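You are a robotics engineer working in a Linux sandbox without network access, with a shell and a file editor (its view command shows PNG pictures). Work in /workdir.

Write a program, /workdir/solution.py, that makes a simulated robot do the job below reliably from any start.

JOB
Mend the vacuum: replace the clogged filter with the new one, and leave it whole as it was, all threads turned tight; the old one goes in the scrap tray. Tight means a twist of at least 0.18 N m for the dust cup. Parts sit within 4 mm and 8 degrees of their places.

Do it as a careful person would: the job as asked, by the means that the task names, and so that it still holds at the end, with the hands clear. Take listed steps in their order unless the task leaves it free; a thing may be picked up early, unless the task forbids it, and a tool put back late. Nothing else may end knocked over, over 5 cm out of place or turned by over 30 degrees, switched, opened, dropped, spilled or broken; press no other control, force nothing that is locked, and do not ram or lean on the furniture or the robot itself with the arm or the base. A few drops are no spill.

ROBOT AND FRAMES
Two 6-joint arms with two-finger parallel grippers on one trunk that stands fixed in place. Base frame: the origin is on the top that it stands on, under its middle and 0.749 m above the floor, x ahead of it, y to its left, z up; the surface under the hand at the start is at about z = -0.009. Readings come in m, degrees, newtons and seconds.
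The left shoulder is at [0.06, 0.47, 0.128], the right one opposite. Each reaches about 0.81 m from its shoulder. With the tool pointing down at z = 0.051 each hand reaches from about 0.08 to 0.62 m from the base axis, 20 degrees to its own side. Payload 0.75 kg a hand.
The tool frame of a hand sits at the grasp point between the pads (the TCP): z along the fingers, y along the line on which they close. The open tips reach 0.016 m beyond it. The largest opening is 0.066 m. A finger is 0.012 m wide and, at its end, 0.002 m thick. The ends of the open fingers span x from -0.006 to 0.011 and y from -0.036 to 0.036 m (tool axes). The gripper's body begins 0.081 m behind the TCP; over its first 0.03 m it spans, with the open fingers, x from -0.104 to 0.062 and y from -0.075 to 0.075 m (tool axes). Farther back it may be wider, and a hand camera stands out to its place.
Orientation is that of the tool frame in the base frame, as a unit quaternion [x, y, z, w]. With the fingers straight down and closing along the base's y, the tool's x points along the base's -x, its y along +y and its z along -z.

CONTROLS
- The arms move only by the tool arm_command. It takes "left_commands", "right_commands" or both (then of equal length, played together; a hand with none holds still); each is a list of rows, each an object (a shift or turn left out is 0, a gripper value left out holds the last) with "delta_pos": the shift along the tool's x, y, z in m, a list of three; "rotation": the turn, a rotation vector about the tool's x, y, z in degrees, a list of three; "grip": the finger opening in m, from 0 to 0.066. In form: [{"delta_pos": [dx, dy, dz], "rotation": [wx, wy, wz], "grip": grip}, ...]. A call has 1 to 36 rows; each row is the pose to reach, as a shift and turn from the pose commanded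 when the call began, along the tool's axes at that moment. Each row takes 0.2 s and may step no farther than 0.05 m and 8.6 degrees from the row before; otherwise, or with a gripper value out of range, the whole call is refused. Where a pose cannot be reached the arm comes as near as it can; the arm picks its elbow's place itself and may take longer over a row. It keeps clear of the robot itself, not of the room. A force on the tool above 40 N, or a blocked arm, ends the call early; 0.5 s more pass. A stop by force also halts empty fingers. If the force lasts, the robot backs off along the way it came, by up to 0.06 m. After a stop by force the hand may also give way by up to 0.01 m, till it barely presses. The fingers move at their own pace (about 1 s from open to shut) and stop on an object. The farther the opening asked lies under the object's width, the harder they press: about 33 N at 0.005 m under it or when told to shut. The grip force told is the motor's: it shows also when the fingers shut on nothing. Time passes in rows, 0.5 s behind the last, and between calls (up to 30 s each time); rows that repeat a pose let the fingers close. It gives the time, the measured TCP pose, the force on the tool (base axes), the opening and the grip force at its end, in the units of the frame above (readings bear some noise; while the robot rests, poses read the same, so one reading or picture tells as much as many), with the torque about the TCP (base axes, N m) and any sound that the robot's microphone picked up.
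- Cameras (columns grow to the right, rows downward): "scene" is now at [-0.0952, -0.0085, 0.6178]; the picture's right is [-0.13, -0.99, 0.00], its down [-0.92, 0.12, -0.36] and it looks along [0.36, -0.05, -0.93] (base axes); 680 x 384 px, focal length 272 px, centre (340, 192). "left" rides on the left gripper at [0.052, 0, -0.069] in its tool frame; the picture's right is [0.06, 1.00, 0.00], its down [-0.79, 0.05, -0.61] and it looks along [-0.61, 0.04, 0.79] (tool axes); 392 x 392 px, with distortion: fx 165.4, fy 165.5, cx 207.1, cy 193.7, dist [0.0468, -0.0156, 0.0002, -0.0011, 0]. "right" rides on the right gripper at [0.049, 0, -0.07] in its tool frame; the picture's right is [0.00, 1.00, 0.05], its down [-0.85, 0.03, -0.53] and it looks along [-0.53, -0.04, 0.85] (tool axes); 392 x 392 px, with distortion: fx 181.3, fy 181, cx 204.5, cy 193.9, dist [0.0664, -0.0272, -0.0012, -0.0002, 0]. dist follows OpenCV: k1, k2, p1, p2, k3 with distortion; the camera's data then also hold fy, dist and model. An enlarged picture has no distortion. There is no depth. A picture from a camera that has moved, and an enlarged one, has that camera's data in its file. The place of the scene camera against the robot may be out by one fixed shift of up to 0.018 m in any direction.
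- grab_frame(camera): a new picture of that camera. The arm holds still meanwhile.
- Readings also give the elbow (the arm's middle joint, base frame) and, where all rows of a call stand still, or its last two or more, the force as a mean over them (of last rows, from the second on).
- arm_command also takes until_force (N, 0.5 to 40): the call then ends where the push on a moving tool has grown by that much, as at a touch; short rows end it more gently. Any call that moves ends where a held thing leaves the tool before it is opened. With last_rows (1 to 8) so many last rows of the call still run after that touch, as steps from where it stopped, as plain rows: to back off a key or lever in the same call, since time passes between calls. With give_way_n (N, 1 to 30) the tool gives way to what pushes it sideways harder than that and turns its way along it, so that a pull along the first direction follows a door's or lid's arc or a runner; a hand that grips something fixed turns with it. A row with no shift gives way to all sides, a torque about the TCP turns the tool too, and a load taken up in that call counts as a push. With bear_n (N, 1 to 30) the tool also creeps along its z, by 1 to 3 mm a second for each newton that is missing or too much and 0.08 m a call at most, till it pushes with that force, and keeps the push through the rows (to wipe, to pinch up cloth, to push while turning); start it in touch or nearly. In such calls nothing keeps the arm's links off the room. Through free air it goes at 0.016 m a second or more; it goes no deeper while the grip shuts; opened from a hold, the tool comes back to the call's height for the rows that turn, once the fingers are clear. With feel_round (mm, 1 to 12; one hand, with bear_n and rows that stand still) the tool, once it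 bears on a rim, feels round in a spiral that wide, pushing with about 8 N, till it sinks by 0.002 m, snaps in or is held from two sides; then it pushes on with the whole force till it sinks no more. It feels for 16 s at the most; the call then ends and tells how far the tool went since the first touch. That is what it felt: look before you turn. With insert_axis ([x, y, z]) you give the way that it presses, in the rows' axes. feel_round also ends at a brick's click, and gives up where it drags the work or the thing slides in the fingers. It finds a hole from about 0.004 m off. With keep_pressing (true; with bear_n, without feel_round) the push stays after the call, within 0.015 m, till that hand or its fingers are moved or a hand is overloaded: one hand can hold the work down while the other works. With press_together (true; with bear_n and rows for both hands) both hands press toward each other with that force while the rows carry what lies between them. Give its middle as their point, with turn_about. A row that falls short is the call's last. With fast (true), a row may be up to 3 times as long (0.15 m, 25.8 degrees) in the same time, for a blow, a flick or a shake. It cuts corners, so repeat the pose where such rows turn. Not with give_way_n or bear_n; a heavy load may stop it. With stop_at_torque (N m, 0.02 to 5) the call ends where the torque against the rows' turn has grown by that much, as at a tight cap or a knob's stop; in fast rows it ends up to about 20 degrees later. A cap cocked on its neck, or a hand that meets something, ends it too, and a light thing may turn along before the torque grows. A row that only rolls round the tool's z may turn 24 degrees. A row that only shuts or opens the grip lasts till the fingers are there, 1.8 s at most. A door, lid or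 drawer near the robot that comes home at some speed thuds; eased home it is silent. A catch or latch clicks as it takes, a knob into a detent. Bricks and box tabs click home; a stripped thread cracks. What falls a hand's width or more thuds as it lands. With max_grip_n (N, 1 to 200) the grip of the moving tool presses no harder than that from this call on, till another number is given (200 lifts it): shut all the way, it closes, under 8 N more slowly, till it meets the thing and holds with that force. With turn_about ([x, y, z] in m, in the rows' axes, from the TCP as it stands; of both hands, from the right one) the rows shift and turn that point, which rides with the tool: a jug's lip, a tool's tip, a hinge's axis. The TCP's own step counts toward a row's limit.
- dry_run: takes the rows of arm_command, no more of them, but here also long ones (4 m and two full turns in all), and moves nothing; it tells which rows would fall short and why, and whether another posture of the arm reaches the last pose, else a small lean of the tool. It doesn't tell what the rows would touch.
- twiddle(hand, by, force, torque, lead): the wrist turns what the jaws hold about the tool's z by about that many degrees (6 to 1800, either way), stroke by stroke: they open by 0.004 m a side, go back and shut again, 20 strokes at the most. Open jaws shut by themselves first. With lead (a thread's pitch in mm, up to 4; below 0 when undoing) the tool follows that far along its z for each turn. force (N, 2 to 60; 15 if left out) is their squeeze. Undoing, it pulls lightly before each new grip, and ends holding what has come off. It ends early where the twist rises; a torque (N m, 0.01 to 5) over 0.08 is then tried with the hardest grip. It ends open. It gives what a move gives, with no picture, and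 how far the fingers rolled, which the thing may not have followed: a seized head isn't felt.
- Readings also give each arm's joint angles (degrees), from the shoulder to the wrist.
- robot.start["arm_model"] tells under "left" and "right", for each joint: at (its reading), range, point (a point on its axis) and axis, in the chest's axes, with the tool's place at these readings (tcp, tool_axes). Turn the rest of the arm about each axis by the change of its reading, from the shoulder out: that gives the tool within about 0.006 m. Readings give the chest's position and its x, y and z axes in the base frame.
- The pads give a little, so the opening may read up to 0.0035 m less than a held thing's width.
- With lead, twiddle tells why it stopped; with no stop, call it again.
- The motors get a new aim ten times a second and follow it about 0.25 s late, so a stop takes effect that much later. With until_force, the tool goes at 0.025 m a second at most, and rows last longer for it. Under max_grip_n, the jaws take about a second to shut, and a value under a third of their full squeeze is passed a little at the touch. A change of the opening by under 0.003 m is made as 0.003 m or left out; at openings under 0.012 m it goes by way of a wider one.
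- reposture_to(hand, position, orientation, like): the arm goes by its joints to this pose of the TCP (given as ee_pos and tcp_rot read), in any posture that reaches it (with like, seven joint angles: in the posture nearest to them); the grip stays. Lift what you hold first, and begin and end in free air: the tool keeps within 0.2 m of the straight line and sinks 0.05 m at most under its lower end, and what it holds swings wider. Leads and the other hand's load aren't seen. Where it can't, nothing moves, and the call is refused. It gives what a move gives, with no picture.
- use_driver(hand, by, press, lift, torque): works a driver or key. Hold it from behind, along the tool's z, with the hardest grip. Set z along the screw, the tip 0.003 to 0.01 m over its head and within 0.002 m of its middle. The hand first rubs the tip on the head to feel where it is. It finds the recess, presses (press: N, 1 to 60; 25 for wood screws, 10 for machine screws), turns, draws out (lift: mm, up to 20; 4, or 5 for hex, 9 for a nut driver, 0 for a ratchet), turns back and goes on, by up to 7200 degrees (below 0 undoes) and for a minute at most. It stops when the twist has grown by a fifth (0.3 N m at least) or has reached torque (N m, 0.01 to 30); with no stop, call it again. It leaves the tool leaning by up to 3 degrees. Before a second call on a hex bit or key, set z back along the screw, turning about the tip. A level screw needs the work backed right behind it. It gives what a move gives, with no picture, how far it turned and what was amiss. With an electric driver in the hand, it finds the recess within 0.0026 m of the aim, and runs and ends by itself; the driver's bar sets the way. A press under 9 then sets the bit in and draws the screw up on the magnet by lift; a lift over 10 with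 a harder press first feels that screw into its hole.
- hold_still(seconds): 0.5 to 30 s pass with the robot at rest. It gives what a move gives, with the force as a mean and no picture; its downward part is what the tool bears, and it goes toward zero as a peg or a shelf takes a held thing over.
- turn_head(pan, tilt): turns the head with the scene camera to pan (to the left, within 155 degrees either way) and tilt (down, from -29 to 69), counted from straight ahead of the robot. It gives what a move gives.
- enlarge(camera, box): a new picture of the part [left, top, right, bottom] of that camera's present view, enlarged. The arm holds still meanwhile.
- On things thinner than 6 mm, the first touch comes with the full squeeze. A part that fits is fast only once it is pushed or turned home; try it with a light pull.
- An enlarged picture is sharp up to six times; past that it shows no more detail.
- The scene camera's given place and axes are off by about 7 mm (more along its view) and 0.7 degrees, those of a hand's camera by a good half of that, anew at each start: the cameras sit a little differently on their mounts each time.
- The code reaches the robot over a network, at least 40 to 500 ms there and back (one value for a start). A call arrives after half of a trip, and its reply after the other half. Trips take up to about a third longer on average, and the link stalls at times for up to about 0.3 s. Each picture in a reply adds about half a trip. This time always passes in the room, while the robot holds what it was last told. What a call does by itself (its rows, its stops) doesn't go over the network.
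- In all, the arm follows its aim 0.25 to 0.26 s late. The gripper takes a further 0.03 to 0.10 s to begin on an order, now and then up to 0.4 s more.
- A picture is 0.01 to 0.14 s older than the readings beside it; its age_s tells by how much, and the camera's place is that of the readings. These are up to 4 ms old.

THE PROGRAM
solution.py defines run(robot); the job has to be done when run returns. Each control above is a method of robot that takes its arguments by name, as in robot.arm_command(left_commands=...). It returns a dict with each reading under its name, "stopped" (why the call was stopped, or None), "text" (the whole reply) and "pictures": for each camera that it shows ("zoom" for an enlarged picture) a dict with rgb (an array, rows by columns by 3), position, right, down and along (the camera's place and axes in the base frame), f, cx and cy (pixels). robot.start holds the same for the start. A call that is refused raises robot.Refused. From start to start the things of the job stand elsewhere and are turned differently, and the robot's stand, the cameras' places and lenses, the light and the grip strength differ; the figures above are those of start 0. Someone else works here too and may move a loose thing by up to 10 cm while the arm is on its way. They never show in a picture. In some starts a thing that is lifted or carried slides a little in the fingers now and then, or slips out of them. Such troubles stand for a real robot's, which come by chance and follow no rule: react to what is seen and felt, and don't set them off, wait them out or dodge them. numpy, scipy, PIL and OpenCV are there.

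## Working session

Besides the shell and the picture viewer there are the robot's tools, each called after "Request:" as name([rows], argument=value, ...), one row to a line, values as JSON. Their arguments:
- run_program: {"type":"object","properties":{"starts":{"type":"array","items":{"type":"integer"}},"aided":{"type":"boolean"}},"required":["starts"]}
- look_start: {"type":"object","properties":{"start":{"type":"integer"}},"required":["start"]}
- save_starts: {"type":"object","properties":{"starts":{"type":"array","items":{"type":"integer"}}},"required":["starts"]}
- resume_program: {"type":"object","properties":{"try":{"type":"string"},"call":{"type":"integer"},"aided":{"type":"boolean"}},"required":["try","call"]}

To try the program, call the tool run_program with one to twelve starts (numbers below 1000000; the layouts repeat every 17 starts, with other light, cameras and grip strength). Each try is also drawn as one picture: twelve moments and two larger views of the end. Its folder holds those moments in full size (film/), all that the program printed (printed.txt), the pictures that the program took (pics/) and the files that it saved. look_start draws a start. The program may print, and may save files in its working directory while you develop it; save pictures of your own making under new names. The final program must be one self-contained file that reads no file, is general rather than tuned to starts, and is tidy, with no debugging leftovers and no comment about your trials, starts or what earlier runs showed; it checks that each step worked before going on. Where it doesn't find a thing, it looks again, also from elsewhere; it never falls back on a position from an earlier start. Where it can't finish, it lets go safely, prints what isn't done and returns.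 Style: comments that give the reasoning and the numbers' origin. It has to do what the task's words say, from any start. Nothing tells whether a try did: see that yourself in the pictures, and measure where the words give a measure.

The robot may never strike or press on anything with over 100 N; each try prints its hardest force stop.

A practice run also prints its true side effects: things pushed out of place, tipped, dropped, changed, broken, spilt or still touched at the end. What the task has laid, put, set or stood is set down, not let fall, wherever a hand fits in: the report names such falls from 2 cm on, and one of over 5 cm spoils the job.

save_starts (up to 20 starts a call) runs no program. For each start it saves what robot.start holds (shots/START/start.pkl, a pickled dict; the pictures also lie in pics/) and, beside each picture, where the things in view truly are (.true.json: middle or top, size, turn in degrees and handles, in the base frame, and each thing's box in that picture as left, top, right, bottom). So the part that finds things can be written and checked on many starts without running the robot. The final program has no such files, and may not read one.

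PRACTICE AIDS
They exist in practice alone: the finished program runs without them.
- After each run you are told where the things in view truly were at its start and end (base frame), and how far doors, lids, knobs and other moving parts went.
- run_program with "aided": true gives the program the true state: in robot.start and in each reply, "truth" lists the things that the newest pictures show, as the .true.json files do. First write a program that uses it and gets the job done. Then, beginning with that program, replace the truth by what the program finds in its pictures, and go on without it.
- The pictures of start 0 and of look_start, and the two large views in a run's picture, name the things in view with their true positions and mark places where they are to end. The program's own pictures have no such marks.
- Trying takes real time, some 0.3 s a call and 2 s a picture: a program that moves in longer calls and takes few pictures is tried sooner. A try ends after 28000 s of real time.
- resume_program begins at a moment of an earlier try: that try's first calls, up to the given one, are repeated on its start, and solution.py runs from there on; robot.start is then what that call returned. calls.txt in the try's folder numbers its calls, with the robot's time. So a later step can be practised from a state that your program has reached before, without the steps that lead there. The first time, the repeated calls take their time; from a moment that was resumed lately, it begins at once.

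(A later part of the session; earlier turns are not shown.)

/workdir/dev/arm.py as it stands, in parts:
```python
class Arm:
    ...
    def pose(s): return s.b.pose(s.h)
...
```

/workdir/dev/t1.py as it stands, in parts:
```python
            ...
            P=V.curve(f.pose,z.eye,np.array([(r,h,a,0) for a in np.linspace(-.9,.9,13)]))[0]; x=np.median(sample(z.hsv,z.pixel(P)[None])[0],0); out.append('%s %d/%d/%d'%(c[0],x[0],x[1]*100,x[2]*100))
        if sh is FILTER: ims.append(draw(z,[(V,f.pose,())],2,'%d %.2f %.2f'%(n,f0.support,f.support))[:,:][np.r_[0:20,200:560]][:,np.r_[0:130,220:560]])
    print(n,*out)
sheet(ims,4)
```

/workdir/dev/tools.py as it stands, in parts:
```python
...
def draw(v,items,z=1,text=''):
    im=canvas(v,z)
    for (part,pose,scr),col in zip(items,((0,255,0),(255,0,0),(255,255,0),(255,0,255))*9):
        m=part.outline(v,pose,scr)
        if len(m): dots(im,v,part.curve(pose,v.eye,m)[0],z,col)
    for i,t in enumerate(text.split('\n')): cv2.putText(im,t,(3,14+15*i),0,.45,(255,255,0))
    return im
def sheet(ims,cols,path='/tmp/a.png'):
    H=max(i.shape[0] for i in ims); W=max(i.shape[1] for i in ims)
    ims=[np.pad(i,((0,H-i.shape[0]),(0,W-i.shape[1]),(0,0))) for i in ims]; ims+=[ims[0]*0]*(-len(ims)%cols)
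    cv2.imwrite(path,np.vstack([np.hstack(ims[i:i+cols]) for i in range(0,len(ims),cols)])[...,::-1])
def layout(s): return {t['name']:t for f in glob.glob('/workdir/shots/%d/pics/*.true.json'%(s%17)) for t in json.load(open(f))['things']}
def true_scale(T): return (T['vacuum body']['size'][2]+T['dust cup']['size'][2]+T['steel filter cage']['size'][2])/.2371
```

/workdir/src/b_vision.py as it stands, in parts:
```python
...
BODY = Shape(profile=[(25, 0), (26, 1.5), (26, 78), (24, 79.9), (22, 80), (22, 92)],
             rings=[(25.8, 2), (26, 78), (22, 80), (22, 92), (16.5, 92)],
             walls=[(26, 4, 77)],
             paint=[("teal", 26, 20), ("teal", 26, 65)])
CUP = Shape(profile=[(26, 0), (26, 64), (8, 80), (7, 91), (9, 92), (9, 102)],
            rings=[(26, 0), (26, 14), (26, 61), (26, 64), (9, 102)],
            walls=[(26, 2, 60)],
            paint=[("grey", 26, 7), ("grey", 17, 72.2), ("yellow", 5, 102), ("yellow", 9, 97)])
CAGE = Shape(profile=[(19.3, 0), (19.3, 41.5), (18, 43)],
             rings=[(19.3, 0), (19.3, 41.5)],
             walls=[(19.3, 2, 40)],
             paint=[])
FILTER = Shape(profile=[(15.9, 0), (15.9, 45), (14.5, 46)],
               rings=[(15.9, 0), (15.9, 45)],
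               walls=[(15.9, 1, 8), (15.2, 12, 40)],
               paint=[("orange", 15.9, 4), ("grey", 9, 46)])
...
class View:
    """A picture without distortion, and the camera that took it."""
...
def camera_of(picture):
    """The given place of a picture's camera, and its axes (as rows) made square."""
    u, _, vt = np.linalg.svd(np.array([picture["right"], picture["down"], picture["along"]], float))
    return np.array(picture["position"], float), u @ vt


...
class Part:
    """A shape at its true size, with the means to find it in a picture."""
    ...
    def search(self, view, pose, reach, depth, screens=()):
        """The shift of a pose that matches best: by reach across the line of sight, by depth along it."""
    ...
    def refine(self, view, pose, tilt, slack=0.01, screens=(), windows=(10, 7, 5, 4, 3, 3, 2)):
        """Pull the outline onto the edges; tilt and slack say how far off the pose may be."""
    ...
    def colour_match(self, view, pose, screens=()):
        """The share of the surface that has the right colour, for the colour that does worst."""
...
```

View /tmp/a.png

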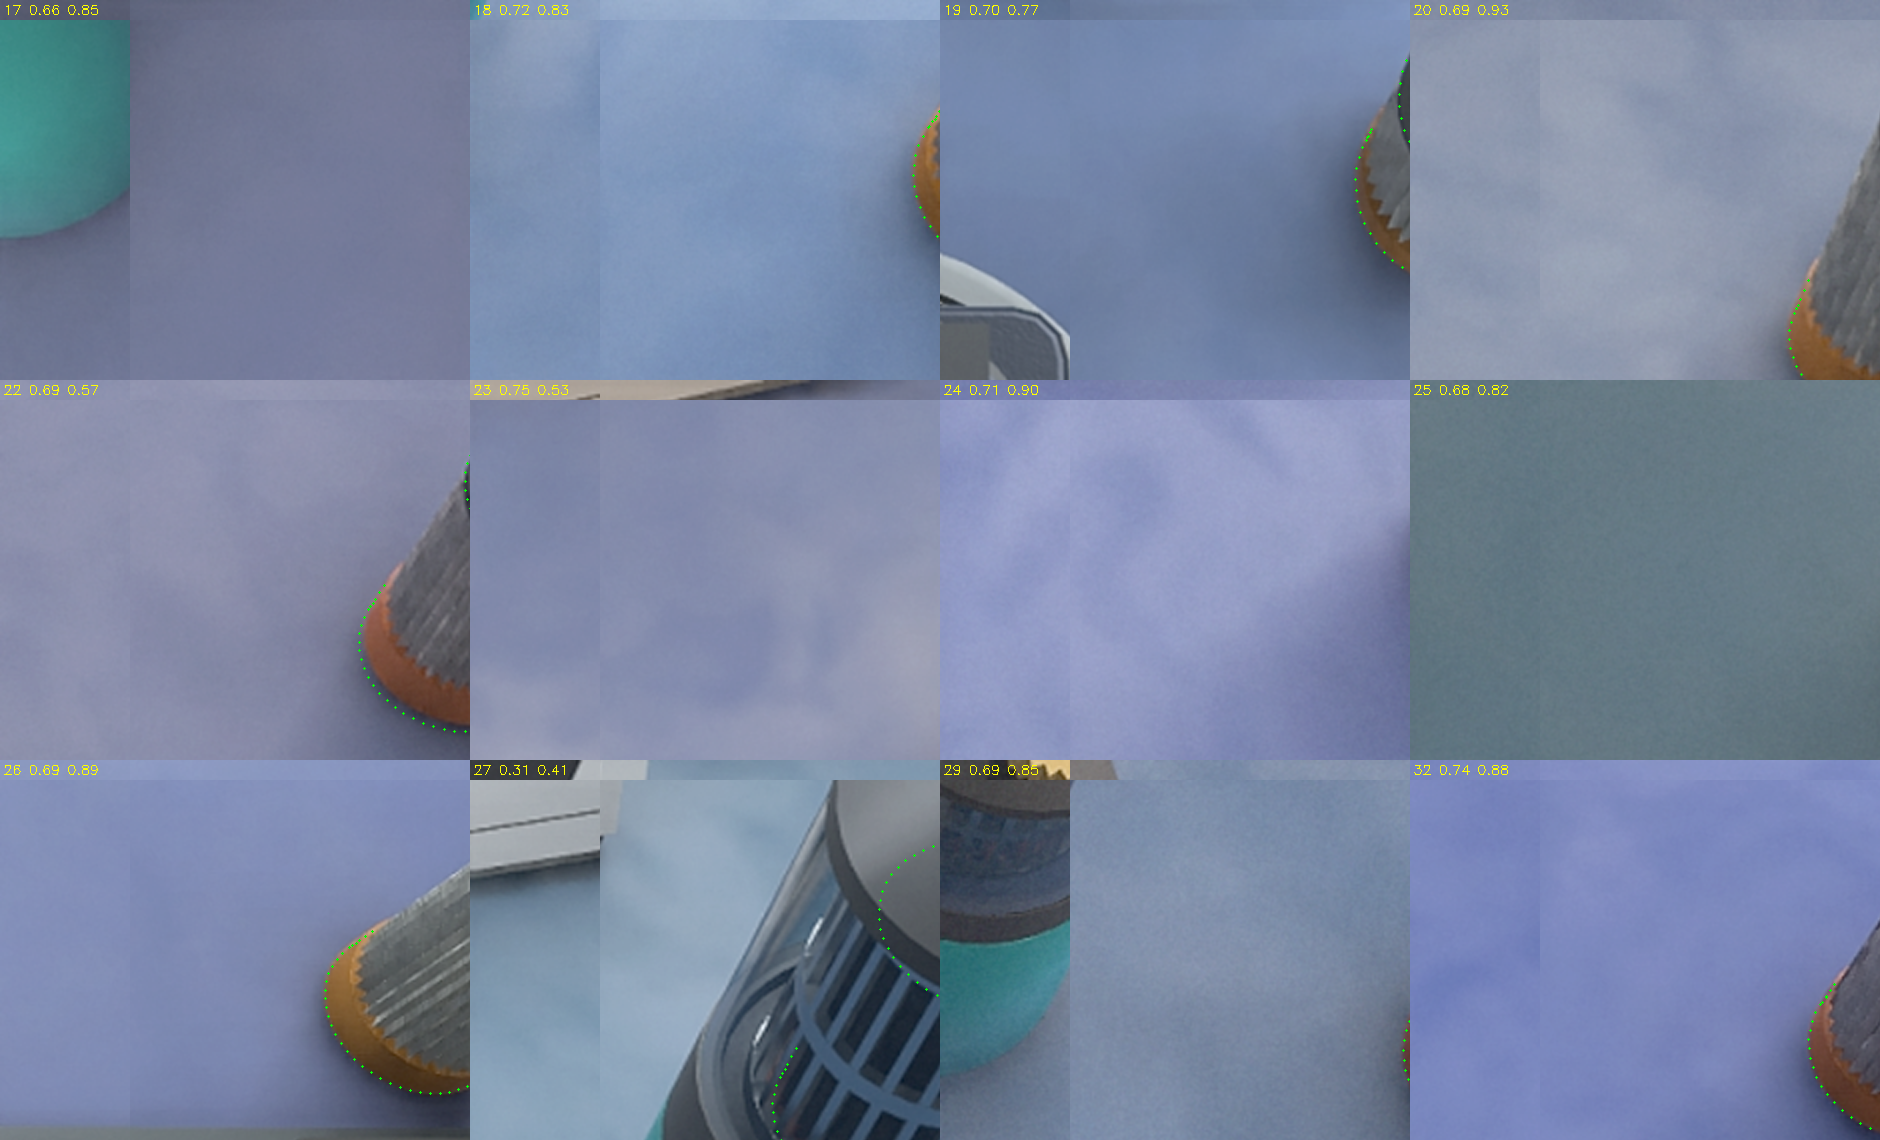

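```bash
cd /workdir && python3 - <<'E'
exec(open('dev/tools.py').read())
for s in range(17):
    T=layout(s); k=true_scale(T)
    print(s,'%.3f'%k,*['%s %s'%(n.split()[-1],np.round(np.array(T[n]['size'])[1:]*1000/k,1)) for n in ('vacuum body','dust cup','steel filter cage','new filter','clogged filter') if n in T],T['scrap tray']['size'])
E
sed -i 's/\[:,:\]\[np.r_\[0:20,200:560\]\]\[:,np.r_\[0:130,220:560\]\])/[130:550,130:550])/; s/())\],2,/())],1,/; s/^sheet(ims,4)/sheet([ims[i] for i in (2,3,4,5)],4)/' dev/t1.py && python3 dev/t1.py >/dev/null
```

```text
0 1.029 body [51.5 92.3] cup [ 51.5 102. ] cage [38.9 42.8] filter [32.1 45.7] filter [32.1 45.7] [0.13, 0.095, 0.028]
1 1.067 body [51.5 91.8] cup [ 51.5 102.1] cage [38.4 43.1] filter [31.9 45.9] filter [31.9 45.9] [0.13, 0.096, 0.026]
2 1.067 body [51.5 91.8] cup [ 51.5 102.1] cage [38.4 43.1] filter [31.9 45.9] [0.127, 0.099, 0.027]
3 1.067 body [51.5 91.8] cup [ 51.5 102.1] cage [38.4 43.1] filter [31.9 45.9] filter [31.9 45.9] [0.126, 0.094, 0.027]
4 1.046 body [51.6 91.8] cup [ 51.6 102.3] cage [38.2 43. ] filter [31.5 45.9] filter [31.5 45.9] [0.125, 0.093, 0.027]
5 0.924 body [52. 92.] cup [ 52.  101.8] cage [39.  43.3] filter [31.4 46.6] filter [31.4 46.6] [0.127, 0.099, 0.027]Traceback (most recent call last):
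  File "<stdin>", line 4, in <module>
KeyError: 'scrap tray'
```

View /tmp/a.png

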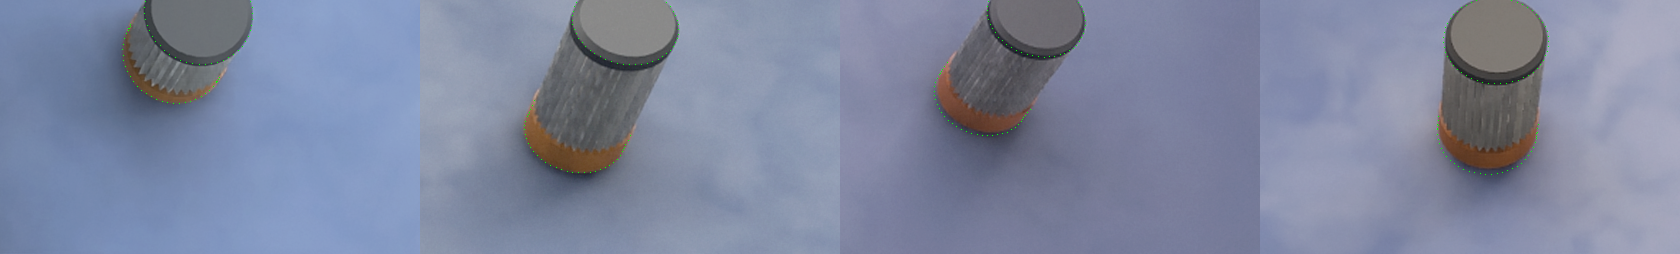

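```bash
cd /workdir && python3 - <<'E'
s=open('src/b_vision.py').read()
s=s.replace("profile=[(15.9, 0), (15.9, 45), (14.5, 46)]","profile=[(15.9, 0), (15.9, 44.5), (14.4, 46)]").replace("rings=[(15.9, 0), (15.9, 45)]","rings=[(15.9, 0), (15.9, 42), (15.9, 44.5), (14.4, 46)]")
s=s.replace("(26, ","(25.8, ").replace('", 26, ','", 25.8, ').replace('("grey", 25.8, 7), ','')
open('src/b_vision.py','w').write(s)
E
cat > dev/t2.py <<'E'
exec(open('dev/tools.py').read())
L=pickle.load(open('runs/009_start4/log.pkl','rb')); k=1.04; ims=[]
B,C,G,F=[Part('',s,k,0) for s in (BODY,CUP,CAGE,FILTER)]
N={'vacuum body':B,'dust cup':C,'steel filter cage':G,'clogged filter':F}
for i,names in ((1,['dust cup']),(2,['steel filter cage','vacuum body']),(4,['steel filter cage']),(5,['clogged filter','vacuum body']),(7,['clogged filter']),(8,['vacuum body'])):
    e=L[i]; v=View(e['pic'],*camera_of(e['pic'])); T={t['name']:t for t in e['truth']}; it=[]; tx=''
    for n in names:
        P=N[n]; t=T[n]; scr=[(a,b) for a,b,_ in it]; t0=time.time()
        f0=P.search(v,Pose(np.array([*t['centre'][:2],t['foot_top_z'][0]]),UP),.015,.01,scr); f=P.refine(v,f0.pose,3,.01,scr); it.append((P,f.pose,scr))
        tx+='%.2f %.2f c%.2f %s %s %.2fs\n'%(f0.support,f.support,P.colour_match(v,f.pose,scr),np.round(f.pose.foot*1000,1),np.round(np.degrees(f.pose.axis[:2]),1),time.time()-t0)
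    im=draw(v,it,2)[230:,40:620].copy(); print(tx); ims.append(im)
sheet(ims,3)
E
python3 dev/t2.py
```

```text
0.52 0.72 c1.00 [ 328.6 -273.2  181.7] [-1.2 -0.8] 0.32s

0.63 0.80 c1.00 [ 230.  -111.3   94.5] [-0.4 -1.5] 0.09s
0.60 0.74 c0.45 [ 230.9 -112.6    1.6] [-0.9 -0.4] 0.09s

0.50 0.91 c1.00 [ 330.4 -173.1  151.9] [-0.1  1.7] 0.10s

0.60 0.80 c1.00 [ 230.2 -110.7   83. ] [ 0.2 -0.4] 0.10s
0.64 0.82 c0.48 [ 230.9 -112.8    0.6] [-0.9 -0.3] 0.09s

0.55 0.76 c1.00 [ 198.8 -229.7  147. ] [ 0.3 -0.4] 0.17s

0.60 0.75 c0.49 [ 230.4 -113.1   -0.1] [-0.9 -0.3] 0.18s
```

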